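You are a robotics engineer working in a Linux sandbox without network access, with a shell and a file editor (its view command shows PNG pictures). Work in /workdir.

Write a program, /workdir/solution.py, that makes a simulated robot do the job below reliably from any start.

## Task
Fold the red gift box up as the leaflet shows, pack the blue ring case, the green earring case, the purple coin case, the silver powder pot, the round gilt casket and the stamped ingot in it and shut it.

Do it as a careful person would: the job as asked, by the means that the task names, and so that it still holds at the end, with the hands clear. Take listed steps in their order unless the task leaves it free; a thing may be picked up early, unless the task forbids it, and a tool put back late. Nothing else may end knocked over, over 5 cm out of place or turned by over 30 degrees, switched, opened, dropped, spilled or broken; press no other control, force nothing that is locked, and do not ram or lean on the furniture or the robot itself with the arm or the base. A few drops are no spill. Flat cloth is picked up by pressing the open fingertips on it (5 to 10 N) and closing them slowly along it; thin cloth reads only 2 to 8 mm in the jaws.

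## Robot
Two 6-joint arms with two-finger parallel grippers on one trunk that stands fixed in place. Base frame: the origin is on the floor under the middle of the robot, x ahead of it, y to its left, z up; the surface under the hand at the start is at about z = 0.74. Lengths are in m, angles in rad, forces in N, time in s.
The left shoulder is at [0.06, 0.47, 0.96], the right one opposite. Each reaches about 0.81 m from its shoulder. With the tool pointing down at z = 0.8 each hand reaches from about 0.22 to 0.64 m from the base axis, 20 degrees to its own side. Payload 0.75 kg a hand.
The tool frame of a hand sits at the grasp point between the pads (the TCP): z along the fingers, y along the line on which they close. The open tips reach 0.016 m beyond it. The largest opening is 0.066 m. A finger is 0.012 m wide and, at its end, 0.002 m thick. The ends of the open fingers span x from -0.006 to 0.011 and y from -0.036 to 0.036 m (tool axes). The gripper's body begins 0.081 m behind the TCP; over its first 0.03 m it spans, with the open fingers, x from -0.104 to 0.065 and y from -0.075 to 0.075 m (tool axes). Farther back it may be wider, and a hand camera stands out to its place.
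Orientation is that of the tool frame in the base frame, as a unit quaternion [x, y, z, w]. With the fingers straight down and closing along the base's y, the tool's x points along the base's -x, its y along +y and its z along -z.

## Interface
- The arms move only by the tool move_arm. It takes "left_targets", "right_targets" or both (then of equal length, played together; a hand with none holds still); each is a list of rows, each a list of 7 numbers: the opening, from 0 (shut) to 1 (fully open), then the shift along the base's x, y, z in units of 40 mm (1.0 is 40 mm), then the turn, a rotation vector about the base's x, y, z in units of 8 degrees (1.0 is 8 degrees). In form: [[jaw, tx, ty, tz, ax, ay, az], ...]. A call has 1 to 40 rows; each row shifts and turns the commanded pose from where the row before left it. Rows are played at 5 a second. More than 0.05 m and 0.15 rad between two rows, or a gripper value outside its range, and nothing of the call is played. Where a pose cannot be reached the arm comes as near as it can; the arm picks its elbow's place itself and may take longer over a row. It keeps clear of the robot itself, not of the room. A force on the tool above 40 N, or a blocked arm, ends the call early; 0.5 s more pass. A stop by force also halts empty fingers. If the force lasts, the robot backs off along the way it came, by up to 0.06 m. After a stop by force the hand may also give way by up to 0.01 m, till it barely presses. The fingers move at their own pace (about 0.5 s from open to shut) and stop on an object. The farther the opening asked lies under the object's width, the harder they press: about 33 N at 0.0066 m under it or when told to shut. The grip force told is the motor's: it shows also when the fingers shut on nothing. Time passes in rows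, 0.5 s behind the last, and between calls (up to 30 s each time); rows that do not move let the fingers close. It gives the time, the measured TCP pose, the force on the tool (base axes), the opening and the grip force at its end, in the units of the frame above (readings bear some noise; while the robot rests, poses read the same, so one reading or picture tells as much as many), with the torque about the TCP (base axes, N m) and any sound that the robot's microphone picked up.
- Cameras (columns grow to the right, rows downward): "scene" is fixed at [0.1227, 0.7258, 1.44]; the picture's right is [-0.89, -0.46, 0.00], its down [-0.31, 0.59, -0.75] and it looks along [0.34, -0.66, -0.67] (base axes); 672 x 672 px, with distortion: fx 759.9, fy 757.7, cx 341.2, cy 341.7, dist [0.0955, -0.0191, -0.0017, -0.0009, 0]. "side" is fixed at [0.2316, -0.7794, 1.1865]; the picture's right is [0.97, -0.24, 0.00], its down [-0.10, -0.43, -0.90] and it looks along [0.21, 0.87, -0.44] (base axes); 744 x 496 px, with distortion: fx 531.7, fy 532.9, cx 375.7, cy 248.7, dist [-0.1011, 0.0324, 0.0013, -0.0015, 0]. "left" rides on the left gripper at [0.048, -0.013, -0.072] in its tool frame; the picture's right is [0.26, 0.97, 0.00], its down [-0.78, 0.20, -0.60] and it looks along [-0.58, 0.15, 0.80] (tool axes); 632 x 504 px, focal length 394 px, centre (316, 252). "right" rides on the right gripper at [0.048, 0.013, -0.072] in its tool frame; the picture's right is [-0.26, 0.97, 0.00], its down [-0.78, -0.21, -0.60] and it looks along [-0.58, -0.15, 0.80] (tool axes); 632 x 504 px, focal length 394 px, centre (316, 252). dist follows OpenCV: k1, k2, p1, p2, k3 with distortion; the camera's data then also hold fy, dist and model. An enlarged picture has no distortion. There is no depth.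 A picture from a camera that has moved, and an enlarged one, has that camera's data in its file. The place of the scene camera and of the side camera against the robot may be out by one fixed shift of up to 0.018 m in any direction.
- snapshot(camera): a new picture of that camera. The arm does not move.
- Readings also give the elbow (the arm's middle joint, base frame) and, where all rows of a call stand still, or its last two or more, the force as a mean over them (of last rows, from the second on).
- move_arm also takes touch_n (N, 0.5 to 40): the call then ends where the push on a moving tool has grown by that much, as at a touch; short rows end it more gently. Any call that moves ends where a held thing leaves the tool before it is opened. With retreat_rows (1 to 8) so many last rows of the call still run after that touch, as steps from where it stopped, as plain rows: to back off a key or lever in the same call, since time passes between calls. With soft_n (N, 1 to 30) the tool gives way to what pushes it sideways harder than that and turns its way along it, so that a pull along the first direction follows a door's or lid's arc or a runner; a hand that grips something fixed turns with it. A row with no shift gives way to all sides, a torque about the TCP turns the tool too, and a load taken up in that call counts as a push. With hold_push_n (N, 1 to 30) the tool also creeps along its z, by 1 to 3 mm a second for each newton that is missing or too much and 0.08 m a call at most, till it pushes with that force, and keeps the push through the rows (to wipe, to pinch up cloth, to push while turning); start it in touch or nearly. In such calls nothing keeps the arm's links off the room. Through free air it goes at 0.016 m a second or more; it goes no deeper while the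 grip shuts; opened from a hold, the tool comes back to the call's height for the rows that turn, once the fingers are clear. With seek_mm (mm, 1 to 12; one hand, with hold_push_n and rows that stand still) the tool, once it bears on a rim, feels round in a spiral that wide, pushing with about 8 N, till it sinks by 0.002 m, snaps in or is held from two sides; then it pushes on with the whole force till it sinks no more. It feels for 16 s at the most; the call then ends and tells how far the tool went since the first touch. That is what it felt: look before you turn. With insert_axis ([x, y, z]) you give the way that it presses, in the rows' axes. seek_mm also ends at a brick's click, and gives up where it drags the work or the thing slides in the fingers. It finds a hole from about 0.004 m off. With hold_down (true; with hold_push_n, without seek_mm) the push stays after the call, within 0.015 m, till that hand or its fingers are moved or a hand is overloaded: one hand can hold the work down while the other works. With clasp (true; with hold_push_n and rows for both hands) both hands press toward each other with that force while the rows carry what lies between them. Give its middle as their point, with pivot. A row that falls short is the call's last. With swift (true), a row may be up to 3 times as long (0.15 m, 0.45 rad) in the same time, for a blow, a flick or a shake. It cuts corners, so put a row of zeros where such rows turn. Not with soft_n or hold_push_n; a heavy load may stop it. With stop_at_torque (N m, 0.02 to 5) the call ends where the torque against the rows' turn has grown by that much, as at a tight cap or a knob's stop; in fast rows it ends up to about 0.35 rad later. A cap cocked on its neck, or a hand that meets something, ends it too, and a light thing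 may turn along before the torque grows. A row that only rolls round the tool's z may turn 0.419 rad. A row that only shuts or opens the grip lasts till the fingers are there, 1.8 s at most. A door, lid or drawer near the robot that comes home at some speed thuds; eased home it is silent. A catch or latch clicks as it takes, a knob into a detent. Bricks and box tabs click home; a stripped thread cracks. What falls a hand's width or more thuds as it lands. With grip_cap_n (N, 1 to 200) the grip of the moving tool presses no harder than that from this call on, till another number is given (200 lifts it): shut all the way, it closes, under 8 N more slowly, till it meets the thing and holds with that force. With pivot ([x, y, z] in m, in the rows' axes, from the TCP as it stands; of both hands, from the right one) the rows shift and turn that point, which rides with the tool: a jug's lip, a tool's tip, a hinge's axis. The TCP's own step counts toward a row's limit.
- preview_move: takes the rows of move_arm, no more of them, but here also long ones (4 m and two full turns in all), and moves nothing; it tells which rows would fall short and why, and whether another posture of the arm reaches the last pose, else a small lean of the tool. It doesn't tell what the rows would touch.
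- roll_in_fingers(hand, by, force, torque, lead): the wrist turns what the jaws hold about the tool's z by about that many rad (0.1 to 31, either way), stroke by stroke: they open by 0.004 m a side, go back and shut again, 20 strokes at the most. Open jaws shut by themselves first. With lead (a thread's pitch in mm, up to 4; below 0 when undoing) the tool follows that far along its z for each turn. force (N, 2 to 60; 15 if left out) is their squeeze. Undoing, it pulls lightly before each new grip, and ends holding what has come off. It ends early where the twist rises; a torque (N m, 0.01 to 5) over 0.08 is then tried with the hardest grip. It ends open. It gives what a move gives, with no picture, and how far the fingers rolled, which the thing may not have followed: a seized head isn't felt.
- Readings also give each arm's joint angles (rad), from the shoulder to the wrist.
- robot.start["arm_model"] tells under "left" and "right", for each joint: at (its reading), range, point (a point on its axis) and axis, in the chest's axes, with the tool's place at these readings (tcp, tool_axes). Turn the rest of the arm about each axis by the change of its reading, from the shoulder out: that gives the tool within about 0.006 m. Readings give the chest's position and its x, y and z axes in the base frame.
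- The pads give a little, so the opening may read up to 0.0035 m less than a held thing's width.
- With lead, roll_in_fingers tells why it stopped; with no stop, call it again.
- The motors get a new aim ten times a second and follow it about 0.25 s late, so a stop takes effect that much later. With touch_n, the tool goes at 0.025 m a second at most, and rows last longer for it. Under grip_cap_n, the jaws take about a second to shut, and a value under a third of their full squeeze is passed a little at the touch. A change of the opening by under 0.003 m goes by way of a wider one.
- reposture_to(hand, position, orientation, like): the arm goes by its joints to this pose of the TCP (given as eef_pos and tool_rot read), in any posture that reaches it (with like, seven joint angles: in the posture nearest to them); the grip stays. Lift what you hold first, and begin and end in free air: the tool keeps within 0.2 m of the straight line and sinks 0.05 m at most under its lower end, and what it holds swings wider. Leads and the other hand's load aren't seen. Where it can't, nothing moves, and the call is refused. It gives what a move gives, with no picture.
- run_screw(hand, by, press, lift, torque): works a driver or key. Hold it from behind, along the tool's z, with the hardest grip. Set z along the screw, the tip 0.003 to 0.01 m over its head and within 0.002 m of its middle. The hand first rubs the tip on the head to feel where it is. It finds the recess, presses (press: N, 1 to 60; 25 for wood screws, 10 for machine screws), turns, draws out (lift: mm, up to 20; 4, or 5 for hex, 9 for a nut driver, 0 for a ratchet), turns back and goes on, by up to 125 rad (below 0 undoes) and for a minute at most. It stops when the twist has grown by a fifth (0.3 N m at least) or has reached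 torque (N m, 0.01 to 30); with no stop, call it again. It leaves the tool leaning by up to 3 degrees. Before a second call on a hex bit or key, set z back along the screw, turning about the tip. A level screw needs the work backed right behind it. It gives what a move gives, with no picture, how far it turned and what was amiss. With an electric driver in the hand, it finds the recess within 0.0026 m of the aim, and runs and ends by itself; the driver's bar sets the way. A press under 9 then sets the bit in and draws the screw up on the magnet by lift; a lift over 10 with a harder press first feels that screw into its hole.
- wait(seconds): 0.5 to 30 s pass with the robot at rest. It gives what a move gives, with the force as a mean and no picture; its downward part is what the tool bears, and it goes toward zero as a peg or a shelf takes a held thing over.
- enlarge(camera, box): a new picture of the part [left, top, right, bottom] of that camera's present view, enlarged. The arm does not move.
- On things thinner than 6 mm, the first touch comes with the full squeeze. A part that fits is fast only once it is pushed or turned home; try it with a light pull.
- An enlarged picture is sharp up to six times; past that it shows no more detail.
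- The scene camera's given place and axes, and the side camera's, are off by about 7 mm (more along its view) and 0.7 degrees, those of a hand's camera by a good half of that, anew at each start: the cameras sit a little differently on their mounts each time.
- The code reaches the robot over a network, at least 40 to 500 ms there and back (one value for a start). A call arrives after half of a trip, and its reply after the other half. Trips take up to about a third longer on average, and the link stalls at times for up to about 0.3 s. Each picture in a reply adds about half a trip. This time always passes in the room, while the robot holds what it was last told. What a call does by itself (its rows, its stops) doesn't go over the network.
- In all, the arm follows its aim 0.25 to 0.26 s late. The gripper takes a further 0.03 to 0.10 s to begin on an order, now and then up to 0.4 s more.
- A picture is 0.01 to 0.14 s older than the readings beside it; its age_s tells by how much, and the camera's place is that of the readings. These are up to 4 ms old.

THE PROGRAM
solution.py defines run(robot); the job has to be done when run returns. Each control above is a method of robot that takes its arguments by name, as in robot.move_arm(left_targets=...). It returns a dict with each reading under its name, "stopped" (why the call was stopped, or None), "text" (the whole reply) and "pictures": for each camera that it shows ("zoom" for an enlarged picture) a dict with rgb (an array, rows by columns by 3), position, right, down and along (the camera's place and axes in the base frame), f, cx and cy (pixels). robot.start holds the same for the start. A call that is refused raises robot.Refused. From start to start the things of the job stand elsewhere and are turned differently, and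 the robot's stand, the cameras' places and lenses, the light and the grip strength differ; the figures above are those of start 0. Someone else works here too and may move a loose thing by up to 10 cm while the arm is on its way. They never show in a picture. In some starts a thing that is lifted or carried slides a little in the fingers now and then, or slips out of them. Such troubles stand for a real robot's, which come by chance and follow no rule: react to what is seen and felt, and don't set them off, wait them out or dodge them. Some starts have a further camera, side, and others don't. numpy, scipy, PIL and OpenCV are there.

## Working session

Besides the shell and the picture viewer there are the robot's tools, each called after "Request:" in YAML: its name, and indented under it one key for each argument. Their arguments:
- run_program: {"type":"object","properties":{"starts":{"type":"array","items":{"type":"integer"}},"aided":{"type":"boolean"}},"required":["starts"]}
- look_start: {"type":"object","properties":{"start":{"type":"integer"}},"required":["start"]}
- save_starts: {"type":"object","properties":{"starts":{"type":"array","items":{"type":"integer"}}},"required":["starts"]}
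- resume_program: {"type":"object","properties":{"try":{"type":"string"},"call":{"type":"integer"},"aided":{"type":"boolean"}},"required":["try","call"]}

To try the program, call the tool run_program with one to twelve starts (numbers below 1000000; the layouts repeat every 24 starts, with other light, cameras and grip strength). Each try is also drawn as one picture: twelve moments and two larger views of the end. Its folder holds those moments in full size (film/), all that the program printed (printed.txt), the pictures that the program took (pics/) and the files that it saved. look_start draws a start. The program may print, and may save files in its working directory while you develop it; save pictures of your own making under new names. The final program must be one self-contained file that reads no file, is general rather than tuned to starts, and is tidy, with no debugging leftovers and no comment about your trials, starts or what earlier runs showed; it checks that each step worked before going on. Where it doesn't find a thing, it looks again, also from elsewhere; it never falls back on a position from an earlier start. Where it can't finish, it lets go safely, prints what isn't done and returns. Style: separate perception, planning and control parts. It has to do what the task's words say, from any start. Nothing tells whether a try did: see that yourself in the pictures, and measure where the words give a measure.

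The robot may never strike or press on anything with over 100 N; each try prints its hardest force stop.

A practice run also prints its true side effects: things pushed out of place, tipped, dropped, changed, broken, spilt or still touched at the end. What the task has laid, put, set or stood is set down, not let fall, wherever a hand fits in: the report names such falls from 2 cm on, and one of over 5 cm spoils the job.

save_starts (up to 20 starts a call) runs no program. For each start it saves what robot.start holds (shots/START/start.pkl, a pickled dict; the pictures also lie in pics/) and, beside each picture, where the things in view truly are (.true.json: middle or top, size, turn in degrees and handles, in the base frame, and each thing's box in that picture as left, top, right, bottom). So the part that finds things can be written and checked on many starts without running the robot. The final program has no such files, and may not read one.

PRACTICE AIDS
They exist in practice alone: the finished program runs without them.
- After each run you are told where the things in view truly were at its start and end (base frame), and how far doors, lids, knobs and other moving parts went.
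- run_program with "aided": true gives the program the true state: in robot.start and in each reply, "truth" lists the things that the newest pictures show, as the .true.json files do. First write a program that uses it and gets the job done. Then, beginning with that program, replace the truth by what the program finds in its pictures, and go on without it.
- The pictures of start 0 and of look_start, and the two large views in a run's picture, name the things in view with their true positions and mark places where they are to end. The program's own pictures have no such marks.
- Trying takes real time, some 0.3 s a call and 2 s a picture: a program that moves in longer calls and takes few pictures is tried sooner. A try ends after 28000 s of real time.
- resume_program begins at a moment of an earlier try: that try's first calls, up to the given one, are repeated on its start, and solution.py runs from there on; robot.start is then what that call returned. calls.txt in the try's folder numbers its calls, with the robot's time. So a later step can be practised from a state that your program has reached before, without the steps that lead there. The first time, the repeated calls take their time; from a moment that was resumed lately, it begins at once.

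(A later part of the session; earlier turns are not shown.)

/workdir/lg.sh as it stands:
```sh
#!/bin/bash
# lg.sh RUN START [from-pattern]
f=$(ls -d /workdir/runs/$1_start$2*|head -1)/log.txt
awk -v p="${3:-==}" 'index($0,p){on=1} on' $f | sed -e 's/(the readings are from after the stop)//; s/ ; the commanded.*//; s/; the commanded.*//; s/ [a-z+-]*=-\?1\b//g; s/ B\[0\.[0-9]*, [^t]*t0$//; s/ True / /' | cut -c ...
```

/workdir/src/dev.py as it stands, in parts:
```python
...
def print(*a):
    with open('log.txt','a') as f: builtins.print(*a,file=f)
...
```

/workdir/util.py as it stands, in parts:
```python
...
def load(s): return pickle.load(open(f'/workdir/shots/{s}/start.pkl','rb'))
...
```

```bash
cd /workdir && cat src/est.py src/ctl.py
```

```text
HINGES=NAMES[1:]
TIP=np.array([0.0031,0,0.016])
def table_map(views,res=0.004,x=(0.1,0.8),y=(-0.5,0.55)):
    """Evidence of red on the table's plane: above 0 red, under 0 something else."""
    X,Y=np.meshgrid(np.arange(*x,res),np.arange(*y,res),indexing='ij'); P=np.stack([X,Y,np.full_like(X,TABLE+THICK/1000)],-1); total=np.zeros(X.shape,np.float32)
    for v in views:
        uv=v.pixels(P); total+=v.inside(uv)*v.sample(np.where(v.blind,0,np.where(v.red,1,-1)),uv)
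    return np.clip(total,-1,1),np.array([x[0],y[0]])
def find_blank(views,res=0.004):
    """Place and turn of the flat blank, and the share of its area that was seen red."""
    seen,origin=table_map(views,res); m=80; seen=np.pad(seen,m); best=(-np.inf,)
    for yaw in np.radians(np.arange(-180,180,3)):
        mask=np.zeros((2*m+1,2*m+1),np.float32)
        for _,_,_,polys in PANELS.values():
            for poly in polys: cv2.fillConvexPoly(mask,np.round(((np.array(poly)/1000@rot_z(yaw)[:2,:2].T)/res+m)[:,::-1]*8).astype(np.int32),1.0,shift=3)
        score=cv2.matchTemplate(seen,mask,cv2.TM_CCORR); i=np.unravel_index(score.argmax(),score.shape)
        if score[i]>best[0]: best=(score[i],np.r_[origin+np.array(i)*res,yaw],score[i]/mask.sum())
    return best[1],best[2]
class Estimate:
    """Kalman filter over both arms' calibration, the box's place and its hinge angles."""
    ARM={'left':slice(0,15),'right':slice(15,30)}; BOX=slice(30,33); FOLD=slice(33,None)
    def __init__(s):
        arm=[.015,.01,.01,.05,.03,.04]+[.008]*3+[.004]*3+[.004]*3
        s.x=np.zeros(33+len(HINGES)); s.P=np.diag(np.r_[arm,arm,.015,.015,.05,[0.05]*len(HINGES)]**2); s.last={}; s.fingers=set(); s.loose=np.zeros(2); s.views={h:0 for h in s.ARM}
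    def tool(s,h,q,x=None):
        c=(s.x if x is None else x)[s.ARM[h]]; p,R=fk(h,q+c[:6]); return p+c[12:],R
    def tips(s,h,q):
        p,R=s.tool(h,q); return p+R@TIP,R
    def joints(s,h,p,R):
        c=s.x[s.ARM[h]]; q=ik(h,p-R@TIP-c[12:],R); return None if q is None else q-c[:6]
    def mount(s,h,x=None):
        c=(s.x if x is None else x)[s.ARM[h]]; k=1 if h=='left' else -1
        R=Rot.from_matrix([[0.2562*k,-0.7758,-0.5766],[0.9666,0.2056*k,0.1527*k],[0,-0.5965,0.8026]]).as_matrix()
        return R@turn(c[6:9]),np.array([0.048,-0.013*k,-0.072])+c[9:12]
    def camera(s,h,q,x=None):
        p,R=s.tool(h,q,x); Rm,pm=s.mount(h,x); return R@Rm,p+R@pm
    def box(s,x=None):
        b=(s.x if x is None else x)[s.BOX]; return rot_z(b[2]),np.array([b[0],b[1],TABLE])
    def angles(s): return dict(zip(HINGES,s.x[s.FOLD]))
    def _reset(s,i,value,sd):
        s.x[i]=value; s.P[i,:]=0; s.P[:,i]=0; s.P[i,i]=sd**2
    def expect(s,hinge,angle,sd): s._reset(33+HINGES.index(hinge),angle,sd)
    def disturb(s,shift,yaw,to=None):
        if to is not None: s.x[s.BOX]=to
        s.P[s.BOX,s.BOX]+=np.diag([shift,shift,np.radians(yaw)])**2; s.loose=np.hypot(s.loose,[shift,np.radians(yaw)])
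    def _slope(s,f,x):
        z=f(x); return z,np.stack([(f(x+d)-z)*1e6 for d in np.eye(len(x))*1e-6],1)
    def _absorb(s,f,noise,fit,least):
        z0,H=s._slope(f,s.x); S=H@s.P@H.T+np.diag(noise)**2; z,C,hits,sought=fit(z0,np.linalg.cholesky(S))
        far=float((z-z0)@np.linalg.solve(S,z-z0)); s.info=(hits,sought,round(far,1))
        if not least(hits,sought): return False
        gain=np.linalg.inv(C)-np.linalg.inv(S); pull=np.linalg.solve(C,z-z0); x=s.x
        for _ in range(3):
            zi,H=s._slope(f,x); S=H@s.P@H.T+np.diag(noise)**2; K=s.P@H.T@np.linalg.inv(S); C=np.linalg.inv(gain+np.linalg.inv(S)); zi=zi+H@(s.x-x)
            x=s.x+K@C@(pull-gain@(zi-z0))
        s.x=x; s.P=s.P-K@(S-C)@K.T; s.P=(s.P+s.P.T)/2
        return True
    def see_fingers(s,h,view,opening):
        R0,p0=s.mount(h); cam=lambda z:(R0@turn(z[:3]),z[3:])
        def f(x): R,p=s.mount(h,x); return np.r_[rotvec(R0.T@R),p]
        def match(z,reach):
            misfit,sought=match_fingers(view,cam(z),opening,reach); return(lambda z:misfit(cam(z))),sought
        def fit(z0,root):
            if h in s.fingers: return robust_fit(match,z0,root,reaches=(6,3,2))
            return robust_fit(match,z0,root,np.linalg.solve(root,np.r_[0,0,0,finger_shift(view,(R0,p0),opening)]),(9,6,4,3,2))
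        if s._absorb(f,[0.001]*3+[0.0002]*3,fit,lambda hits,sought:hits>=30): s.fingers.add(h)
    def see_box(s,h,q,view,watch=None):
        i=s.ARM[h].start+12; way=min(1.0,np.linalg.norm(q-s.last.get(h,q))); s.last[h]=q; s.P[i:i+3,i:i+3]+=np.eye(3)*way*0.0007**2
        def relative(x):
            R,p=s.camera(h,q,x); RB,pB=s.box(x); return RB.T@R,RB.T@(p-pB)
        R0,p0=relative(s.x); split=lambda z:((R0@turn(z[:3]),z[3:6]),dict(zip(HINGES,z[6:])))
        def f(x): R,p=relative(x); return np.r_[rotvec(R0.T@R),p,x[s.FOLD]]
        def match(z,reach):
            misfit,sought=match_card(view,*split(z),reach); return(lambda z:misfit(*split(z))),sought
        def fit(z0,root):
            S=root@root.T; refine=lambda z,reaches:robust_fit(match,z0,root,np.linalg.solve(root,z-z0),reaches); tries=[]
            if s.views[h]<3:
                tries.append(robust_fit(match,z0,root))
                tries.append(refine(z0+np.r_[coarse_turn(view,(R0,p0),panel_poses(s.angles())),np.zeros(len(z0)-3)],(24,16,12,9,6,4,3,2)))
            elif watch or s.loose[0]>0.002:
                for(R,p),angle in search_card(view,(R0,p0),s.angles(),watch,max(0.006,3*s.loose[0]),max(0.03,3*s.loose[1])):
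                    z=np.r_[rotvec(R0.T@R),p,z0[6:]]
                    if watch: z[6+HINGES.index(watch)]=angle
                    tries.append(refine(z,(10,6,3,2)))
            else: tries.append(robust_fit(match,z0,root))
            z,C,hits,sought=max(tries,key=lambda t:t[2]-0.5*t[3]); s.shown=split(z); s.own=None
            if watch:
                s.own=support(view,*split(z),[NAMES.index(n) for n in carried_by(watch)])
                if s.own[0]<max(8,0.6*s.own[1]): hits=0
            return z,C,hits,sought
        if not s._absorb(f,[0.003]*3+[0.0006]*3+[0.03]*len(HINGES),fit,lambda hits,sought:hits>=20 and hits>0.55*sought+6): return False
        s.loose=np.zeros(2); s.views[h]+=1
        return True
import re
WIDE=0.066
class Failed(Exception): pass
class Hand:
    """Turns wanted fingertip poses into rows, allowing for sag, joint friction and the push asked for."""
    def __init__(s,name,est):
        s.name=name; s.est=est; s.side=1 if name=='left' else -1; s.sense=np.zeros(6); s.bias=np.zeros(6); s.gap=WIDE; s.load=np.zeros(6)
    def read(s,r):
        s.raw=(np.array(r[s.name+'_eef_pos']),Rot.from_quat(r[s.name+'_tool_rot']).as_matrix())
        q=ik(s.name,*s.raw); joints=np.delete(r[s.name+'_joint angles'],2); s.q=joints if q is None or np.abs(q-joints).max()>0.05 else q
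        s.F=np.array(r[s.name+'_contact_force']); s.T=np.array(r[s.name+'_wrist_torque']); s.opening=r[s.name+'_opening']; s.grip=r[s.name+'_finger_force']
    def now(s): return s.est.tips(s.name,s.q)
    def aimed(s): return s.est.tips(s.name,s.goal)
    def solve(s,p,R):
        q=s.est.joints(s.name,np.asarray(p,float),R)
        return None if q is None or np.any(q<Q_LOW) or np.any(q>Q_HIGH) else q
    def need(s,p,R):
        q=s.solve(p,R)
        if q is None: raise Failed(f'the {s.name} hand cannot reach {np.round(p,3)}')
        return q
    def line(s,p=None,R=None,speed=0.1,n=None,**kw):
        p0,R0=s.aimed(); R=R0 if R is None else R; p=p0 if p is None else np.asarray(p); rv=rotvec(R@R0.T)
        n=n or max(1,int(np.ceil(max(np.linalg.norm(p-p0)/(0.2*speed),np.linalg.norm(rv)/min(0.12,speed*1.2)))))
        return s.path([(p0+(p-p0)*k/n,turn(rv*k/n)@R0) for k in range(1,n+1)],**kw)
    def path(s,poses,**kw): return s.play([s.need(p,R) for p,R in poses],**kw)
    def swing(s,p,R,**kw):
        q=s.need(p,R); n=1
        while True:
            qs=[s.goal+(q-s.goal)*k/n for k in range(n+1)]; P=[fk(s.name,a) for a in qs]
            if all(np.linalg.norm(a[0]-b[0])<0.034 and np.linalg.norm(rotvec(a[1]@b[1].T))<0.115 for a,b in zip(P,P[1:])): return s.play(qs[1:],**kw)
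            n+=1
    def play(s,qs,gap=None,push=None,at=None):
        """push: the force that the hand is to exert by the last row; at: where it acts."""
        gaps=np.broadcast_to(s.gap if gap is None else gap,len(qs)); s.gap=float(gaps[-1])
        w0=w1=s.load; steps=[]
        if push is not None:
            p,R=s.est.tips(s.name,qs[-1]); w1=np.r_[push,np.cross(p if at is None else at,push)]
            w=w0+(w1-w0)*(k+1)/len(qs); tcp=s.est.tool(s.name,q)[0]
            s.sense=np.clip(s.sense+(q-s.goal)/0.0005,-1,1); s.goal=q
            steps.append((float(gaps[k]),*fk(s.name,q+DEAD*s.sense-sag(s.name,q)-s.bias+jac(s.name,q).T@np.r_[w[:3],w[3:]-np.cross(tcp,w[:3])]/STIFF)))
        s.load=w1
        return steps
    def stay(s,n=1,**kw): return s.play([s.goal]*n,**kw)
class Arms:
    def __init__(s,robot,est):
        s.robot=robot; s.est=est; s.left=Hand('left',est); s.right=Hand('right',est); s.hands=(s.left,s.right); s.n=0; s.T={}; s.read(robot.start)
        for h in s.hands: h.goal=h.q; h.cmd=h.raw
    def read(s,r):
        s.r=r; s.note(r)
        for h in s.hands: h.read(r)
    def repose(s,h,p,R):
        q=h.need(p,R); q0=h.q; h.cmd=fk(h.name,q)
        s.read(s.robot.reposture_to(hand=h.name,position=h.cmd[0].tolist(),orientation=Rot.from_matrix(h.cmd[1]).as_quat().tolist(),like=np.insert(q,2,0).tolist())); s.n+=1
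        h.goal=q; h.sense=np.sign(q-q0); h.load=np.zeros(6); s.report(h,'free')
    def rows(s,steps):
        """Rows for move_arm, and for each row the step that it leads to."""
        rows={h:[] for h in steps}; owner=[]; at={h:h.cmd for h in steps}
        for k in range(max(map(len,steps.values()))):
            to={h:v[min(k,len(v)-1)] for h,v in steps.items()}; by={h:(to[h][1]-at[h][0],rotvec(to[h][2]@at[h][1].T)) for h in steps}
            m=int(max(max(np.linalg.norm(dp)/0.049,np.linalg.norm(rv)/0.148) for dp,rv in by.values()))+1; owner+=[k]*m
            for h,(dp,rv) in by.items(): rows[h]+=[[float(np.clip(to[h][0]/WIDE,0,1)),*(dp/m/0.04).tolist(),*(rv/m/np.radians(8)).tolist()]]*m; at[h]=to[h][1:]
        return rows,owner
    def move(s,steps,learn=False,tag='free',**kw):
        while steps:
            rows,owner=s.rows(steps); n=len(owner) if len(owner)<=40 else owner.index(owner[40])
            s.read(s.robot.move_arm(**{h.name+'_targets':r[:n] for h,r in rows.items()},**kw)); s.n+=1
            for h in steps: s.report(h,tag)
            s.blocked=bool(s.r['stopped']) and 'held thing' not in s.r['stopped']
            if s.r['stopped']:
                for h in steps: h.cmd=h.raw
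                if s.blocked:
                    for h in steps: h.goal=h.q; h.load=np.zeros(6)
                    return False
                k=owner[int(re.search(r'row (\d+)',s.r['text']).group(1))-1]; steps={h:v[min(k,len(v)-1):] for h,v in steps.items()}; continue
            for h,v in steps.items(): h.cmd=v[min(owner[n-1],len(v)-1)][1:]
            if n==len(owner): break
            steps={h:v[min(owner[n],len(v)-1):] for h,v in steps.items()}
        if learn:
            for h in steps: h.bias=h.bias+0.7*np.clip(h.q-h.goal,-0.03,0.03)
        return True
    def snap(s,h):
        r=s.robot.snapshot(camera=h.name); s.n+=1; s.note(r); return View(r['pictures'][h.name])
    def look(s,h,view=None,watch=None):
        view=view or s.snap(h); s.dump(h,watch); s.est.see_fingers(h.name,view,h.opening); ok=s.est.see_box(h.name,h.q,view,watch); s.seen(h,view,ok); return ok
```

```bash
cd /workdir && cat src/job.py src/fold.py
```

```text
UP=np.array([0,0,1.0])
class Job:
    def __init__(s,robot):
        s.robot=robot; s.est=Estimate(); s.arms=Arms(robot,s.est); s.left,s.right=s.arms.hands
    def at(s,x,y,z):
        R,p=s.est.box(); return p+R@np.array([x,y,z])/1000
    def way(s,x,y,z=0): return s.est.box()[0]@np.array([x,y,z],float)
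    def middle_of(s,name):
        R,t=panel_poses(s.est.angles())[name]; return s.at(*(R@np.r_[np.mean(PANELS[name][3][0],0),0]+t*1000))
    def viewpoint(s,h,point,distance,R):
        Rm,pm=s.est.mount(h.name); return point-R@Rm[:,2]*distance-R@(pm-TIP),R
    def view_of(s,h,point,distance,R):
        for back in np.arange(0,0.2,0.02):
            pose=s.viewpoint(h,point+back*unit((shoulder(h.name)-point)*[1,1,0]),distance,R)
            if reaches(h,[pose]): return pose
        raise Failed('no view')
    def home(s,h): return np.array([0.33,0.36*h.side,0.95]),aim(-20*h.side,80)
    def survey(s):
        A,E=s.arms,s.est; pics=s.robot.start['pictures']
        E.x[E.BOX],share=find_blank([View(p) for p in pics.values()]); print('blank',E.x[E.BOX],share)
        for h in A.hands: A.repose(h,*s.home(h))
        for az,pitch,roll,far in((45,75,0,.27),(75,62,45,.24),(20,62,-60,.24),(45,88,60,.22)):
            rows={}
            for h in A.hands:
                k=-h.side; rows[h]=h.swing(*s.view_of(h,s.at(0,180 if k<0 else -70,0),far,aim(az*k,pitch,roll*k)))
            A.move(rows,learn=True)
            for h in A.hands: A.look(h)
FLAPS={'side+':((96.6,0),(1,0),46.4,40),'side-':((-96.6,0),(-1,0),46.4,40),'wing+':((92,194),(1,0),38.5,8),'wing-':((-92,194),(-1,0),38.5,8),
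       'flap':((0,244),(0,1),38.5,20),'inner':((0,-119.5),(0,-1),49.5,10),'front':((0,-69),(0,-1),47,0)}
def rest_after(angle): return 0.6*max(0.0,angle-13)
def fold_for(rest): return rest/0.6+13
def touch_gap(width,inset,angle,tilt):
    """The opening (mm) at which the outer finger touches a flap, the inner tip standing inset mm inside the crease."""
    a,t=np.radians([angle,tilt]); r=np.linspace(0,width,60)
    x=inset+r*np.cos(a)+1.5*np.sin(a); z=r*np.sin(a)-1.5-1.5*np.cos(a)-1.8*np.sin(t)
    across,up=x*np.cos(t)+z*np.sin(t),z*np.cos(t)-x*np.sin(t)
    return across[up>=min(0,up.max())].max()
def reaches(hand,poses,margin=0.014):
    return all(hand.solve(p+margin*unit((p-shoulder(hand.name))*[1,1,0]),R) is not None for p,R in poses)
class Grip:
    """Tool poses astride one crease: the inner fingertip stands on the card and is the pivot."""
    def __init__(s,job,hand,at,out,along,lean,width=0):
        s.job=job; s.hand=hand; s.at=at; s.way=out; s.along=along; s.lean=lean; s.width=width; s.place()
    def place(s):
        s.out=s.job.way(*s.way); s.axis=np.cross(s.out,UP); c=s.job.at(*s.at,THICK)
        s.home=s.axis*np.sign(s.axis@(shoulder(s.hand.name)-c)); s.crease=c+s.home*s.along/1000
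        lam=np.radians(s.lean); z=-UP*np.cos(lam)-s.home*np.sin(lam); x=s.home*np.cos(lam)-UP*np.sin(lam); s.R=np.stack([x,np.cross(z,x),z],1)
    def pivot(s,inset): return s.crease-s.out*inset/1000
    def pose(s,inset,gap,tilt,lift=0.0):
        T=turn(s.axis*np.radians(tilt))
        return s.pivot(inset)+(T@(s.out*gap/2-s.R[:,0]*5*np.sign(s.lean))+UP*(lift+1.8*max(0,np.sin(np.radians(tilt)))))/1000,T@s.R
    def settle(s,inset,gap,tilt):
        """Takes the place where the fingertips have come to stand as the pivot."""
        s.crease=s.crease+np.clip(s.hand.now()[0]-s.pose(inset,gap,tilt)[0],-0.004,0.004)
def choose_grip(job,name,keys,hands=None,least=4):
    at,out,width,along=FLAPS[name]
    for lean in range(least,40,2):
        for hand in hands or job.arms.hands:
            g=Grip(job,hand,at,out,along,lean,width)
            if reaches(hand,keys(g)): return g
    raise Failed(f'no hand reaches the {name}')
def crease_keys(g): return [g.pose(10,62,-4),g.pose(10,62,0,55),g.pose(14,38,50),g.pose(44,30,42),g.pose(44,66,0,55)]
def land(J,g,inset,gap,tilt,force):
    A,h=J.arms,g.hand
    A.move({h:h.line(*g.pose(inset,gap,tilt,55),gap=gap/1000)+h.line(*g.pose(inset,gap,tilt,7),speed=0.1)},learn=True,grip_cap_n=30); g.idle=h.T.copy()
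    A.move({h:h.line(*g.pose(inset,gap,tilt),n=2,push=-UP*10,at=g.pivot(inset-6))},tag='land')
    g.settle(inset,gap,tilt)
    return h.line(*g.pose(inset,gap,tilt),n=1,push=-UP*force,at=g.pivot(inset-6))
def leave(J,g,inset,gap,tilt):
    A,h=J.arms,g.hand; wide=min(66,gap+14)
    A.move({h:h.line(*g.pose(inset,gap,tilt,2),n=1,push=np.zeros(3))+h.line(*g.pose(inset,wide,tilt,5),n=2,gap=wide/1000)+h.line(*g.pose(inset,wide,0,55),speed=0.12,gap=WIDE)},grip_cap_n=30)
    if A.blocked: A.move({h:h.line(h.aimed()[0]+UP*0.02,gap=WIDE)+h.line(*g.pose(inset,66,0,55))})
def prise(J,g,rest,trim):
    A,h=J.arms,g.hand; P=J.P
    edge=g.width*np.cos(np.radians(rest))+1.5*np.sin(np.radians(rest)); inset=min(P['a1'] if rest<8 else P['a2'],59.5-edge); gap=inset+edge+6.5
    tilt=-np.degrees(3/gap)-0.8+trim if rest<8 else -1.5
    rows=land(J,g,inset,gap,tilt,P['F'])
    for _ in range(6):
        lever=-(h.T-g.idle)@g.axis; print('   lever',round(lever,2),'tilt',round(tilt,1))
        if A.blocked or lever>0.08: break
        tilt+=0.7 if lever<-0.3 else 0.45; A.move({h:h.line(*g.pose(inset,gap,tilt),n=1,push=-UP*10,at=g.pivot(inset-6))},tag='level'); g.settle(inset,gap,tilt)
        rows=h.line(*g.pose(inset,gap,tilt),n=1,push=-UP*P['F'],at=g.pivot(inset-6))
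    if A.blocked: leave(J,g,inset,gap,tilt); return rest
    A.move({h:rows+h.line(*g.pose(inset,inset+edge,tilt),n=3,gap=0)+h.stay(1)},grip_cap_n=P['N'],tag='shut')
    if A.blocked or h.opening*1000<edge-8: leave(J,g,inset,h.opening*1000,tilt); return rest
    rise=np.degrees(np.arctan2(g.width*np.sin(np.radians(rest))-1.5,inset+edge))-tilt
    def held(t):
        inside=inset*np.interp(t,[15,45],[1,0.4]); psi=np.radians(rise+t); angle=psi+np.arcsin(inside/g.width*np.sin(psi))
        return np.degrees(angle),inside,(inside*np.cos(psi)+g.width*np.cos(angle-psi))*np.cos(np.radians(rise))-1
    tilts=np.linspace(tilt,P['tilt'],10)[1:]; drags=np.interp(tilts,[tilt,5,40],[0,2,P['drag']]); poses=[g.pose(held(t)[1]+d,held(t)[2],t) for t,d in zip(tilts,drags)]; told=np.array([held(t)[2]-12 for t in tilts])/1000; angle,inset,gap=held(tilts[-1])
    A.move({h:h.path(poses[:2],gap=told[:2],push=-UP*P['F']-g.out*P['pull'],at=g.pivot(-14))+h.path(poses[2:],gap=told[2:])},tag=f'turn->{angle:.0f},{gap:.0f}')
    tilt=np.degrees(rotvec(h.now()[1]@g.R.T)@g.axis); gap=h.opening*1000; g.crease=g.crease-g.out*P['drag']/1000; g.settle(inset,gap,tilt)
    leave(J,g,inset,gap,tilt)
    return rest_after(angle)
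def wrap(J,g,rest,goal,dwell=0):
    A,h=J.arms,g.hand; P=J.P
    edge=g.width*np.cos(np.radians(rest))+1.5; inset=min(g.width+1,61-edge); gap=66
    top=min(goal,135 if inset<g.width-12 else 178)
    angles=np.linspace(rest,top,15)[1:]; tilts=np.interp(angles,[rest,min(rest+62,122),135,180],[0,42,42,P['end']])
    gaps=np.array([touch_gap(g.width,inset,a,t) for a,t in zip(angles,tilts)])
    rows=land(J,g,inset,gap,0,P['Fw'])
    if A.blocked: leave(J,g,inset,gap,0); return rest
    poses=[g.pose(inset,w,t) for w,t in zip(gaps,tilts)]; told=(gaps-np.linspace(1,2,len(gaps)))/1000
    rows+=h.line(*g.pose(inset,inset+edge,0),n=1,gap=(inset+edge)/1000)+h.path(poses[:9],gap=told[:9],push=-UP*P['Fw'],at=g.pivot(inset-10))
    A.move({h:rows+h.path(poses[9:],gap=told[9:],push=-UP*(P['Fw']+2),at=g.pivot(inset-gaps[-1]*0.7))},tag=f'wrap a{inset:.0f}->{top:.0f},{gaps[-1]:.0f}')
    if A.blocked: leave(J,g,inset,h.opening*1000,20); return rest_after(top-20)
    if dwell and top==goal: A.read(J.robot.wait(seconds=dwell)); A.n+=1; h_=A.report(h,f'dwell{dwell}')
    A.move({h:h.path(poses[-2::-2],gap=gaps[-2::-2]/1000,push=-UP*6,at=g.pivot(inset))+h.line(*g.pose(inset,66,0,55),speed=0.12,gap=WIDE,push=np.zeros(3))})
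    return rest_after(top)
def angle_of(J,name):
    a=J.est.angles(); return a[name]+(a['top'] if name=='inner' else 0)
def locate(J,h,watch=None):
    """Looks from where the hand is, then from farther off, till the picture shows the box."""
    A,E=J.arms,J.est
    if A.look(h,watch=watch): return True
    back=h.aimed(); point=J.middle_of(watch) if watch else J.at(0,30,0); k=-h.side
    for az,pitch,roll in((45,75,0),(75,62,45),(20,62,-60)):
        pose=J.viewpoint(h,point,0.25,aim(az*k,pitch,roll*k))
        if h.solve(*pose) is None: continue
        A.move({h:h.line(h.aimed()[0]+UP*0.03,gap=WIDE)+h.swing(*pose)},learn=True); E.disturb(0.012,4)
        if A.look(h,watch=watch): A.move({h:h.swing(back[0]+UP*0.03,back[1])+h.line(*back)},learn=True); return True
    raise Failed('the box is not where it should be')
def crease(J,name,target,goal,dwell=0):
    A,E=J.arms,J.est; g=choose_grip(J,name,crease_keys); h=g.hand; print('==',name,h.name,'lean',g.lean); trim=0
    A.move({h:h.swing(*g.pose(10,62,0,85),gap=WIDE)+h.line(*g.pose(10,62,0,55))},learn=True); locate(J,h)
    for _ in range(8):
        rest=angle_of(J,name)
        if rest>=target: break
        g=choose_grip(J,name,crease_keys,[h],g.lean)
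        guess=prise(J,g,rest,trim) if rest<J.P['sw'] else wrap(J,g,rest,goal,dwell)
        E.disturb(0.007,2.5)
        if name=='inner': E.expect('top',guess/2-3,3); E.expect(name,guess/2-3,20)
        else: E.expect(name,guess,30)
        locate(J,h,name); print('   guess',round(guess)); trim-=0.4
        if rest>60 and angle_of(J,name)<rest+2: break
    A.move({h:h.line(h.aimed()[0]+UP*0.04)})
def park(J,*hands): J.arms.move({h:h.swing(*J.home(h)) for h in hands})
def choose_hold(J,h,at,least,height=0):
    for tilt,lean in sorted(((t,l) for t in range(least,50,4) for l in range(0,30,4)),key=lambda c:np.hypot(*c)):
        g=Grip(J,h,at,(0,h.side),0,lean); g.tilt=-tilt; g.crease=g.crease+UP*height/1000
        if reaches(h,[g.pose(0,0,-tilt),g.pose(0,0,-tilt,75)]): return g
    raise Failed(f'the {h.name} hand cannot hold the card down')
def hold(J,g,force):
    A,h=J.arms,g.hand
    A.move({h:h.swing(*g.pose(0,0,g.tilt,75),gap=0.0)+h.line(*g.pose(0,0,g.tilt,8))},learn=True,grip_cap_n=30)
    A.move({h:h.line(*g.pose(0,0,g.tilt),n=2,push=-UP*7)},tag='land'); g.settle(0,0,g.tilt)
    return {h:h.line(*g.pose(0,0,g.tilt),n=1,push=-UP*force)}
def let_go(J,*hands):
    for h in hands: h.goal=h.q
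    J.arms.move({h:h.line(h.aimed()[0]+UP*0.003,n=1,push=np.zeros(3))+h.line(h.aimed()[0]+UP*0.075) for h in hands})
def wall_pose(g,angle,depth,back=0.0,tilt=None):
    a=np.radians(angle); r=g.width-depth+back
    return g.pose(-r*np.cos(a),0,angle-90 if tilt is None else tilt,r*np.sin(a)-1.5)
def carry(J,to,name,hands=None):
    """Slides the box to a new place, holding it by a standing wall."""
    A,E=J.arms,J.est; to=np.array(to,float)
    def moved(pose,u):
        b0=E.x[E.BOX]; b=b0+(to-b0)*u; T=rot_z(b[2]-b0[2]); return np.r_[b[:2],0]+T@(pose[0]-np.r_[b0[:2],0]),T@pose[1]
    angle=E.angles()[name]; keys=lambda g:[p for d in(0,70) for p in(wall_pose(g,angle,20,d),moved(wall_pose(g,angle,20,d),1))]
    g=choose_grip(J,name,keys,hands,0); h=g.hand; print('== carry',h.name,g.lean,E.x[E.BOX],to); grasp=wall_pose(g,angle,20)
    A.move({h:h.swing(*wall_pose(g,angle,20,70),gap=0.04)+h.line(*wall_pose(g,angle,20,30))},learn=True,grip_cap_n=30)
    A.move({h:h.line(*grasp)+h.stay(3,gap=0)},tag='grasp')
    start=h.now(); n=int(max(np.linalg.norm(moved(start,1)[0]-start[0])/0.012,abs(to[2]-E.x[32])/0.05))+1
    A.move({h:h.path([moved(start,k/n) for k in range(1,n+1)])},tag='carry')
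    end=h.now(); yaw=rotvec(end[1]@start[1].T)[2]; E.disturb(0.004,2,np.r_[(end[0]+rot_z(yaw)@(np.r_[E.x[30:32],0]-start[0]))[:2],E.x[32]+yaw]); print('   felt',E.x[E.BOX])
    A.move({h:h.stay(2,gap=0.03)+h.line(end[0]-end[1][:,2]*0.08,gap=WIDE)}); locate(J,h)
    return h
def ear_pose(J,name,angle,flip,lean,back=0.0):
    s=1 if name[-1]=='+' else -1; end=1 if name[0]=='b' else -1
    R,t=panel_poses({'side'+name[-1]:87,name:angle})[name]; RB,pB=J.est.box(); r=42 if end<0 else 38
    tool=RB@R@rot_z(np.radians(lean))@frame([-s,0,0],[0,0,flip])
    return pB+RB@(R@np.array([s*(96.6+26),end*(66+r),1.5])/1000+t)-tool[:,2]*back/1000,tool
def fold_ear(J,h,name,dwell=0):
    A,E=J.arms,J.est; side='side'+name[-1]; top=J.P['ear']; start=E.angles()[name]
    def poser(flip,first,last): return lambda a,b=0:ear_pose(J,name,a,flip,np.interp(a,[70,top],[first,last]),b)
    def fits(way):
        pose=poser(*way); poses=[pose(start,90),pose(80,70)]+[pose(a) for a in np.linspace(start,top,7)]
        if not reaches(h,poses): return False
        qs=np.array([h.solve(*p) for p in poses[2:]]); return np.abs(np.diff(qs,axis=0)).max()<1 and np.abs(qs[:,5]).max()<2.98
    leans=(0,-6,6,-12,12,-18,18,-24,24); ways=sorted(((f,a,b) for f in(1,-1) for a in leans for b in leans),key=lambda w:abs(w[1]-w[2])+0.4*abs(w[1])+0.4*abs(w[2]))
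    way=next(filter(fits,ways),None); print('==',name,h.name,way)
    if way is None: raise Failed('ear out of reach')
    pose=poser(*way)
    A.move({h:h.line(h.aimed()[0]*[1,1,0]+UP*max(h.aimed()[0][2],pose(0,90)[0][2]))+h.swing(*pose(start,90),gap=WIDE)+h.line(*pose(start,55))},learn=True,grip_cap_n=12); A.look(h)
    A.move({h:h.line(*pose(start),gap=0.04)+h.stay(4,gap=0)},tag='grasp')
    A.move({h:h.path([pose(a) for a in np.linspace(start,top,22)[1:]])},tag='roll')
    if dwell: A.read(J.robot.wait(seconds=dwell)); A.n+=1; h_=A.report(h,f'dwell{dwell}')
    rest=rest_after(top)
    A.move({h:h.path([pose(a) for a in np.linspace(top,rest,9)[1:]])+h.stay(2,gap=0.026)+h.line(*pose(rest,30))+h.line(*pose(rest,70),gap=WIDE)+h.stay(1)},tag='off')
    E.disturb(0.004,1.5); E.expect(name,rest,30); E.expect(side,E.angles()[side],4); locate(J,h,name)
ROLL=[(-180,30,0,-40),(-178,5,0,-40),(-158,6,0,-42),(-150,30,0,-48),(-130,56,0,-50),(-95,72,30,-45),(-66,72,60,-35),(-40,68,62,-25),(-36,53,56,-22),(-38,41,35,-18),(-45,31,26,-8),(-54,25,16,0),(-60.5,22,9,0)]
def roll_path(g,keys,step=8):
    poses=[]; gaps=[]
    for a,b in zip(keys,keys[1:]):
        a,b=np.array(a,float),np.array(b,float); n=int(max(np.hypot(*(b-a)[:2]),abs(b-a)[3]*1.3,abs(b-a)[2]/1.5)/step)+1
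        for k in range(1,n+1):
            y,z,gap,tilt=a+(b-a)*k/n; poses.append(g.pose(y+69,gap,tilt,z-3)); gaps.append(gap/1000)
    return poses,gaps
def roll_front(J):
    A,E,h=J.arms,J.est,J.right
    g=choose_grip(J,'front',lambda g:roll_path(g,ROLL)[0],[h],0); print('== front lean',g.lean)
    first=g.pose(-180+69,0,-40,60)
    A.move({h:h.swing(*first,gap=WIDE)+h.stay(1)},learn=True); A.look(h); g.place()
    A.move({h:h.line(*g.pose(-180+69,0,-40,27),gap=0)},learn=True,grip_cap_n=40)
    for i,j in((0,2),(2,4),(4,6),(6,7),(7,8),(8,9),(9,10),(10,11),(11,12)):
        poses,gaps=roll_path(g,ROLL[i:j+1]); A.move({h:h.path(poses,gap=gaps)},tag=f'roll{j}')
        if j in(6,9,11): A.zoom('side',J.at(0,-69,30),0.13)
    A.move({h:h.stay(3,gap=0)},tag='squeeze'); A.zoom('side',J.at(0,-69,30),0.13)
    A.move({h:h.line(*g.pose(6,0,0,15),n=3,push=-UP*16)},tag='down'); A.zoom('side',J.at(0,-69,30),0.13)
    A.move({h:h.line(*g.pose(8.5,12,0,19),n=1,push=np.zeros(3))+h.line(*g.pose(16,30,0,19),gap=0.03)+h.stay(1)+h.line(*g.pose(16,30,0,90),gap=WIDE)},tag='off'); A.zoom('side',J.at(0,-69,30),0.13)
    for n in('side+','side-','front','top','inner','fear+','fear-'): E.expect(n,90,3)
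    E.disturb(0.004,1.5)
def lid_point(back,lid,along,out=0.0):
    """Y and height (mm) of a point off the lid's outside, so far along it from its hinge."""
    b=np.radians(back); a=np.radians(back+lid)
    return np.array([69,1.5])+47*np.array([np.cos(b),np.sin(b)])+along*np.array([np.cos(a),np.sin(a)])+out*np.array([np.sin(a),-np.cos(a)])
def lift_lid(J,top=45):
    A,E,h=J.arms,J.est,J.left; fold=E.angles()['flap']
    def pose(g,angle,back=0):
        tilt=np.interp(angle,[0,top],[fold-90,fold-90+top-12]); y,z=lid_point(angle,0,128)+(20+back)*np.array([-np.sin(np.radians(tilt)),np.cos(np.radians(tilt))])
        return g.pose(244-y,0,tilt,z-3)
    g=choose_grip(J,'flap',lambda g:[pose(g,0),pose(g,0,70),pose(g,top),pose(g,20,60)],[h],0); print('== lift lid',g.lean)
    A.move({h:h.swing(*pose(g,0,70),gap=WIDE)},learn=True); locate(J,h); g.place()
    A.move({h:h.line(*pose(g,0),gap=0.03)+h.stay(4,gap=0)},grip_cap_n=10,tag='grasp')
    A.move({h:h.path([pose(g,a) for a in np.linspace(0,top,12)[1:]])},tag='lift'); A.zoom('side',J.at(0,100,50),0.18)
    A.move({h:h.path([pose(g,a) for a in np.linspace(top,19,6)[1:]])+h.stay(2,gap=0.04)+h.line(*pose(g,19,60),gap=WIDE)},tag='lower'); A.zoom('side',J.at(0,100,50),0.18)
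def push_lid(J,dwell):
    A,E,h=J.arms,J.est,J.left
    def pose(g,back,lid,along,tilt=-50):
        y,z=lid_point(back,lid,along,3); return g.pose(244-y,0,tilt,z-3)
    first=lambda g,z:g.pose(-22,0,-50,z)
    g=choose_grip(J,'flap',lambda g:[first(g,90),first(g,12),pose(g,55,20,110),pose(g,90,10,30)],[h],0); print('== push lid',g.lean)
    A.move({h:h.line(h.aimed()[0]+J.way(0,0.05))+h.swing(*first(g,90),gap=0)+h.line(*first(g,14))},learn=True,grip_cap_n=30)
    A.move({h:h.line(*pose(g,7,0,108))},tag='under')
    A.move({h:h.path([pose(g,a*0.8,a*0.2,108) for a in np.linspace(7,75,14)[1:]])},tag='up'); A.zoom('side',J.at(0,100,50),0.18)
    A.move({h:h.path([pose(g,60+30*u,15-5*u,108-78*u) for u in np.linspace(0,1,14)[1:]])},tag='slide'); A.zoom('side',J.at(0,60,50),0.18)
    A.move({h:h.line(*pose(g,93,14,30))},tag='on'); A.read(J.robot.wait(seconds=dwell)); A.n+=1; A.report(h,'dwelt')
    A.move({h:h.line(*pose(g,60,10,30))+h.line(h.aimed()[0]+J.way(0,0.07,0.02))+h.line(h.aimed()[0]+J.way(0,0.05,0.06))},tag='off'); A.zoom('side',J.at(0,60,50),0.18); A.report(h,'rest')
def settle_at(J,to,name,hands=None,slack=(0.008,0.008,0.05)):
    if np.any(np.abs(J.est.x[J.est.BOX]-to)>slack): carry(J,to,name,hands); park(J,J.left,J.right)
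```

```bash
cd /workdir && cat src/dev.py e13.py mk.sh lg2.sh; ls src
```

```text
import builtins,json,time,pickle,base64
np.set_printoptions(precision=4,suppress=True,linewidth=200)
def print(*a):
    with open('log.txt','a') as f: builtins.print(*a,file=f)
ALIAS={'left side':'side-','right side':'side+','left front ear':'fear-','right front ear':'fear+','left back ear':'bear-','right back ear':'bear+','front wall':'front','wall top':'top','inner wall':'inner','back wall':'back','lid':'lid','left lid wing':'wing-','right lid wing':'wing+','lid flap':'flap'}
def _note(s,r):
    for t in r.get('truth',[]): s.T[t['name'].replace('red gift box ','')]=t
    if 'truth' in r: s.last=r['truth']
def _true(s):
    L=getattr(s,'last',[]); b=[t for t in L if t['name']=='red gift box']
    return ' '.join(f"{ALIAS[t['name'][13:]]}={t['now']:.0f}" for t in L if 'now' in t and abs(t['now'])>0.7 and t['name'][13:] in ALIAS)+''.join(f" B{t['centre']},{t['yaw']:.0f},t{t['tilt']}" for t in b)
def _report(s,h,tag):
    p,R=h.aimed(); pn,Rn=h.now(); qc=ik(h.name,*h.cmd); RB,pB=s.est.box()
    with open('data.jsonl','a') as f: f.write(json.dumps(dict(h=h.name,tag=tag,goal=h.goal.tolist(),qc=None if qc is None else qc.tolist(),q=h.q.tolist(),sense=h.sense.tolist(),F=h.F.tolist(),T=h.T.tolist(),t=s.r['t'],load=h.load.tolist()))+'\n')
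    f=lambda v,k=1:'['+' '.join(f'{a:.{k}f}' for a in v)+']'
    if tag!='free': print(f"#{s.n} {tag} {h.name[0]} e{f(RB.T@(pn-p)*1000)} r{f(RB.T@np.degrees(rotvec(Rn@R.T)))} F{f(RB.T@h.F,0)} o{h.opening*1000:.1f} g{h.grip:.0f} |",_true(s))
    for l in s.r['text'].split('\n'):
        if not l.startswith(('t:','left_','right_','chest','left joints','right joints','stops so far')): print('   TEXT',l[:200])
def _seen(s,h,view,ok):
    E=s.est; b=E.x[E.BOX]
    print(f'#{s.n} look {h.name[0]}',ok,E.info,E.own or '',f'B[{b[0]:.4f} {b[1]:.4f} {np.degrees(b[2]):.1f}]',' '.join(f'{k}={a:.0f}' for k,a in E.angles().items() if abs(a)>0.7),'|',_true(s))
    cam,ang=E.shown; im=view.rgb.copy()
    for p in outline(view,cam,panel_poses(ang))[1]: cv2.circle(im,tuple(np.round(p*16).astype(int).tolist()),14,(0,255,255),-1,cv2.LINE_AA,4)
    cv2.imwrite(f'ov_{s.n:03d}_{h.name}.jpg',im[:,:,::-1])
def _zoom(s,cam,P,half):
    if cam not in s.robot.start['pictures']: return
    p=s.robot.start['pictures'][cam]
    d=np.asarray(P)-p['position']; z=d@p['along']; u=d@p['right']/z*p['f']+p['cx']; v=d@p['down']/z*p['f']+p['cy']; k=half/z*p['f']
    H,W=p['rgb'].shape[:2]
    r=s.robot.enlarge(camera=cam,box=[int(max(0,u-k)),int(max(0,v-k)),int(min(W,u+k)),int(min(H,v+k))]); s.n+=1; s.note(r); return r
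def _dump(s,h,watch):
    with open('looks.pkl','ab') as f: pickle.dump(dict(n=s.n,h=h.name,q=h.q,opening=h.opening,watch=watch,est={k:v for k,v in s.est.__dict__.items() if k!='shown'}),f)
Arms.dump=_dump;Arms.note=_note;Arms.report=_report;Arms.zoom=_zoom;Arms.seen=_seen
KEYS={0: [0.3268, 0.1336, 0.9996], 1: [0.3229, 0.1442, 1.0485], 2: [0.3979, 0.2885, 1.0736], 3: [0.344, 0.074, 0.9979], 4: [0.3329, 0.1167, 1.016], 5: [0.3923, 0.1407, 0.9776], 6: [0.4352, 0.2692, 0.9967], 7: [0.3402, 0.0934, 1.0222], 8: [0.4315, 0.3505, 1.0445], 9: [0.3302, 0.1257, 1.0545], 10: [0.3354, 0.1098, 0.9993], 11: [0.3738, 0.1856, 0.9681], 12: [0.3305, 0.1244, 1.0437], 13: [0.2841, 0.0487, 1.0396], 14: [0.2737, 0.0919, 1.0631], 15: [0.2673, 0.1114, 1.0687], 16: [0.267, 0.1112, 1.0713], 17: [0.3266, 0.1328, 1.0021], 18: [0.3771, 0.178, 0.9736], 19: [0.3414, 0.0886, 1.0153], 20: [0.3289, 0.128, 0.994], 21: [0.3246, 0.1394, 0.9998], 22: [0.3741, 0.1848, 1.0186], 23: [0.365, 0.2027, 0.9985], 24: [0.3676, 0.1979, 1.0268], 25: [0.3695, 0.1943, 1.0158], 26: [0.3646, 0.2039, 1.0377], 27: [0.3439, 0.0742, 1.0095], 28: [0.3335, 0.1148, 1.0322], 29: [0.3812, 0.1691, 0.9858], 30: [0.3767, 0.1791, 0.9975], 31: [0.3365, 0.1067, 0.9913], 32: [0.3948, 0.3421, 1.0567], 33: [0.3158, 0.1584, 1.0281], 34: [0.2774, 0.0823, 1.0675], 35: [0.3576, 0.2158, 0.9926], 36: [0.3492, 0.6863, 0.9757], 37: [0.3474, 0.0575, 0.9977], 38: [0.3305, 0.1231, 0.9993], 39: [0.338, 0.1014, 1.0116]}
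def which(robot): return min(KEYS,key=lambda s:np.abs(np.array(KEYS[s])-robot.start['left_eef_pos']).sum())
def checkpoint(J,name):
    A=J.arms; st=dict(x=J.est.x,P=J.est.P,last=J.est.last,fingers=J.est.fingers,n=A.n,t=A.r['t'],pos=A.r['left_eef_pos'],k=getattr(J,'k',-1),extra=getattr(J,'extra',None),
        cams={k:{a:np.asarray(b) for a,b in p.items() if a!='rgb' and not isinstance(b,str) and b is not None}|{'shape':p['rgb'].shape} for k,p in J.robot.start['pictures'].items()} if not hasattr(A,'cams') else A.cams,
        hands=[dict(goal=h.goal,cmd=h.cmd,sense=h.sense,bias=h.bias,gap=h.gap,load=h.load) for h in A.hands])
    pickle.dump(st,open(f'ck_{name}.pkl','wb')); print('## checkpoint',name,'call',A.n,'t',A.r['t'])
def restore(robot):
    J=Job(robot); A=J.arms; st=min(pickle.loads(base64.b64decode(CK)),key=lambda st:np.abs(np.array(st['pos'])-robot.start['left_eef_pos']).sum()+np.abs(st['t']-robot.start['t'])*0.001)
    J.est.x,J.est.P,J.est.last,J.est.fingers,A.n,A.cams,J.k,J.extra=st['x'],st['P'],st['last'],st['fingers'],st['n'],st['cams'],st['k'],st['extra']
    for h,d in zip(A.hands,st['hands']): h.__dict__.update(d)
    print('== restored',st['k'],st['t'],robot.start['t']); return J
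def _zoom(s,cam,P,half):
    pics=getattr(s,'cams',None) or {k:dict(p,shape=p['rgb'].shape) for k,p in s.robot.start['pictures'].items()}
    p=pics.get(cam)
    if p is None: cam='scene'; p=pics[cam]
    d=np.asarray(P)-p['position']; z=d@p['along']; u=d@p['right']/z*p['f']+p['cx']; v=d@p['down']/z*p['f']+p['cy']; k=half/z*p['f']; H,W=p['shape'][:2]
    r=s.robot.enlarge(camera=cam,box=[int(max(0,u-k)),int(max(0,v-k)),int(min(W,u+k)),int(min(H,v+k))]); s.n+=1; s.note(r); return r
Arms.zoom=_zoom
def job(J):
    A,E=J.arms,J.est; L,R=A.hands; J.survey(); park(J,L,R); G,T=J.P['G'],J.P['T']
    crease(J,'side-',86,G,T); park(J,L,R); settle_at(J,(0.41,0.055,0),'side-')
    crease(J,'side+',86,G,T); park(J,L,R); settle_at(J,(0.395,0.05,0),'side-',slack=(0.012,0.012,0.06))
    A.move(hold(J,choose_hold(J,R,(25,-150),28),14))
    for n in('bear-','bear+'): fold_ear(J,L,n,J.P['Te'])
    park(J,L); let_go(J,R); park(J,R); settle_at(J,(0.405,-0.06,0),'side-'); A.move(hold(J,choose_hold(J,L,(25,200),24),14))
    for n in('fear-','fear+'): fold_ear(J,R,n)
    park(J,R); let_go(J,L); park(J,L); settle_at(J,(0.405,-0.06,0),'side-',slack=(0.015,0.015,0.08))
    crease(J,'inner',20,0); park(J,L,R); settle_at(J,(0.405,-0.05,0),'side-',slack=(0.025,0.025,0.12))
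    A.move(hold(J,choose_hold(J,L,(10,35),40),18)); roll_front(J); park(J,R); let_go(J,L); park(J,L)
    locate(J,R); park(J,R); settle_at(J,(0.43,-0.02,0),'side-')
    crease(J,'flap',98,178,T); crease(J,'wing-',90,172,T); crease(J,'wing+',90,172,T); park(J,L,R)
    A.move(hold(J,choose_hold(J,R,(0,0),22),14)); lift_lid(J); push_lid(J,25); let_go(J,R); park(J,L,R); A.zoom('side',J.at(0,20,50),0.15)
def run(robot):
    J=Job(robot); J.k=which(robot)
    J.P=dict(a1=11,a2=14,F=19,N=13,tilt=50,Fw=17,end=18,sw=33,ear=155,drag=6,pull=4)
    J.P.update({3:dict(G=146,T=25,Te=15),7:dict(G=160,T=25,Te=0),12:dict(G=160,T=8,Te=5),17:dict(G=170,T=3,Te=0),20:dict(G=154,T=14,Te=0),15:dict(G=165,T=14,Te=0)}.get(J.k,dict(G=160,T=8,Te=0)))
    try: job(J)
    except Exception as e:
        import traceback; print(traceback.format_exc()[-900:])
#!/bin/bash
# mk.sh eN.py [checkpoint files]
cd /workdir; e=$1; shift; cat src/kin.py src/geo.py src/card.py src/est.py src/ctl.py src/job.py src/fold.py $(ls src/more*.py 2>/dev/null) src/dev.py $e > solution.py
if [ $# -gt 0 ]; then python3 -c "
import sys,pickle,base64
print('CK=',repr(base64.b64encode(pickle.dumps([pickle.load(open(f,'rb')) for f in sys.argv[1:]])).decode()))" "$@" >> solution.py; fi
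python3 -c "import ast;ast.parse(open('solution.py').read())"
#!/bin/bash
# compact log: lg2.sh RUN START [from] : drops estimate angle lists & unrelated truth
./lg.sh "$@" | grep -vE "guess|lever|^ +(File|~|\^|try|Traceback)" | sed -E 's/ r\[[^]]*\]//; s/(\]) ([a-z+-]+=-?[0-9]+ )+\|/\1 |/' | cut -c1-${W:-130}
card.py
ctl.py
ctl_old.py
dev.py
est.py
fold.py
geo.py
job.py
kin.py
```

```bash
cd /workdir && ls runs | tail -8; ls runs/019_start3 runs/019_start3/pics | head -80; cat shots/0/pics/000_scene.true.json | python3 -c "
import json,sys
d=json.load(sys.stdin)
for t in (d if isinstance(d,list) else d.get('things',d)): print(t)" | cut -c1-330
```

```text
018_start18
018_start6
019_start12
019_start15
019_start17
019_start20
019_start3
019_start7
runs/019_start3:
calls.txt
data.jsonl
film
film.png
log.txt
looks.pkl
ov_004_left.jpg
ov_005_right.jpg
ov_007_left.jpg
ov_008_right.jpg
ov_010_left.jpg
ov_011_right.jpg
ov_013_left.jpg
ov_014_right.jpg
ov_017_right.jpg
ov_025_right.jpg
ov_031_right.jpg
ov_036_right.jpg
ov_043_right.jpg
ov_050_right.jpg
ov_052_right.jpg
ov_060_right.jpg
ov_063_left.jpg
ov_071_left.jpg
ov_077_left.jpg
ov_083_left.jpg
ov_088_left.jpg
ov_095_left.jpg
ov_101_left.jpg
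ov_103_left.jpg
ov_110_left.jpg
ov_117_left.jpg
ov_123_left.jpg
ov_128_left.jpg
ov_130_left.jpg
ov_135_left.jpg
ov_143_left.jpg
ov_149_right.jpg
ov_153_right.jpg
ov_155_right.jpg
ov_159_right.jpg
ov_164_right.jpg
ov_172_right.jpg
ov_179_right.jpg
ov_202_right.jpg
ov_204_right.jpg
ov_211_left.jpg
ov_213_left.jpg
ov_215_left.jpg
ov_217_left.jpg
pics
printed.txt
solution.py

runs/019_start3/pics:
000_left.json
000_left.png
000_right.json
000_right.png
000_scene.json
000_scene.png
000_side.json
000_side.png
005_left.json
005_left.png
006_right.json
006_right.png
009_left.json
009_left.png
010_right.json
010_right.png
013_left.json
013_left.png
014_right.json
014_right.png
017_left.json
017_left.png
018_right.json
018_right.png
{'name': 'red gift box', 'centre': [0.438, -0.005, 0.741], 'size': [0.193, 0.138, 0.003], 'yaw': 19.0, 'tilt': 0, 'foot_top_z': [0.74, 0.743], 'box': [312, 302, 462, 382]}
{'name': 'blue ring case', 'centre': [0.552, 0.461, 0.75], 'size': [0.038, 0.038, 0.02], 'yaw': 47.0, 'tilt': 0, 'foot_top_z': [0.74, 0.76], 'box': [71, 546, 118, 597]}
{'name': 'red gift box inside', 'top': [0.438, -0.004, 0.743], 'size': [0.166, 0.101], 'yaw': 19.0}
{'name': 'green earring case', 'centre': [0.59, 0.241, 0.749], 'size': [0.046, 0.032, 0.018], 'yaw': -49.0, 'tilt': 0, 'foot_top_z': [0.74, 0.758], 'box': [178, 396, 209, 435]}
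{'name': 'purple coin case', 'centre': [0.335, -0.35, 0.748], 'size': [0.04, 0.04, 0.016], 'yaw': 166.0, 'tilt': 0, 'foot_top_z': [0.74, 0.756], 'box': [519, 218, 545, 243]}
{'name': 'silver powder pot', 'centre': [0.438, 0.351, 0.75], 'size': [0.04, 0.04, 0.02], 'yaw': -133.0, 'tilt': 0, 'foot_top_z': [0.74, 0.76], 'box': [230, 513, 269, 553]}
{'name': 'round gilt casket', 'centre': [0.392, -0.256, 0.75], 'size': [0.037, 0.037, 0.02], 'yaw': -58.0, 'tilt': 0, 'foot_top_z': [0.74, 0.76], 'box': [471, 241, 495, 261]}
{'name': 'stamped ingot', 'centre': [0.494, -0.247, 0.748], 'size': [0.05, 0.024, 0.016], 'yaw': -142.0, 'tilt': 0, 'foot_top_z': [0.74, 0.756]}
{'name': 'red gift box left front ear', 'centre': [0.356, -0.134, 0.741], 'handles': [[0.372, -0.153, 0.741]], 'moves': 'turns', 'axis': [-0.95, -0.33, 0.0], 'pivot': [0.346, -0.107, 0.741], 'now': -0.0, 'shut_open': [90.0, 0.0], 'box': [463, 290, 493, 318]}
{'name': 'red gift box left side', 'centre': [0.325, -0.044, 0.741], 'moves': 'turns', 'axis': [-0.33, 0.95, 0.0], 'pivot': [0.347, -0.037, 0.741], 'now': 0.0, 'shut_open': [90.0, 0.0], 'box': [458, 315, 495, 385]}
{'name': 'red gift box left lid wing', 'centre': [0.275, 0.132, 0.741], 'handles': [[0.259, 0.138, 0.741]], 'moves': 'turns', 'axis': [-0.33, 0.95, 0.0], 'pivot': [0.293, 0.135, 0.741], 'now': 0.0, 'shut_open': [90.0, 0.0], 'box': [450, 411, 485, 485]}
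{'name': 'red gift box lid', 'centre': [0.38, 0.165, 0.741], 'moves': 'turns', 'axis': [0.95, 0.33, 0.0], 'pivot': [0.401, 0.105, 0.741], 'now': -0.0, 'shut_open': [90.0, 0.0], 'box': [289, 391, 454, 490]}
{'name': 'red gift box left back ear', 'centre': [0.295, 0.043, 0.741], 'handles': [[0.297, 0.065, 0.741]], 'moves': 'turns', 'axis': [0.95, 0.33, 0.0], 'pivot': [0.303, 0.018, 0.741], 'now': 0.0, 'shut_open': [90.0, 0.0], 'box': [459, 380, 493, 414]}
{'name': 'red gift box back wall', 'centre': [0.408, 0.082, 0.741], 'moves': 'turns', 'axis': [0.95, 0.33, 0.0], 'pivot': [0.416, 0.06, 0.741], 'now': -0.0, 'shut_open': [90.0, 0.0], 'box': [306, 366, 458, 409]}
{'name': 'red gift box lid flap', 'centre': [0.353, 0.244, 0.741], 'handles': [[0.349, 0.255, 0.741]], 'moves': 'turns', 'axis': [0.95, 0.33, 0.0], 'pivot': [0.359, 0.226, 0.741], 'now': 0.0, 'shut_open': [90.0, 0.0], 'box': [294, 471, 445, 517]}
{'name': 'red gift box front wall', 'centre': [0.469, -0.093, 0.741], 'moves': 'turns', 'axis': [-0.95, -0.33, 0.0], 'pivot': [0.461, -0.071, 0.741], 'now': -0.0, 'shut_open': [90.0, 0.0], 'box': [328, 282, 463, 315]}
```

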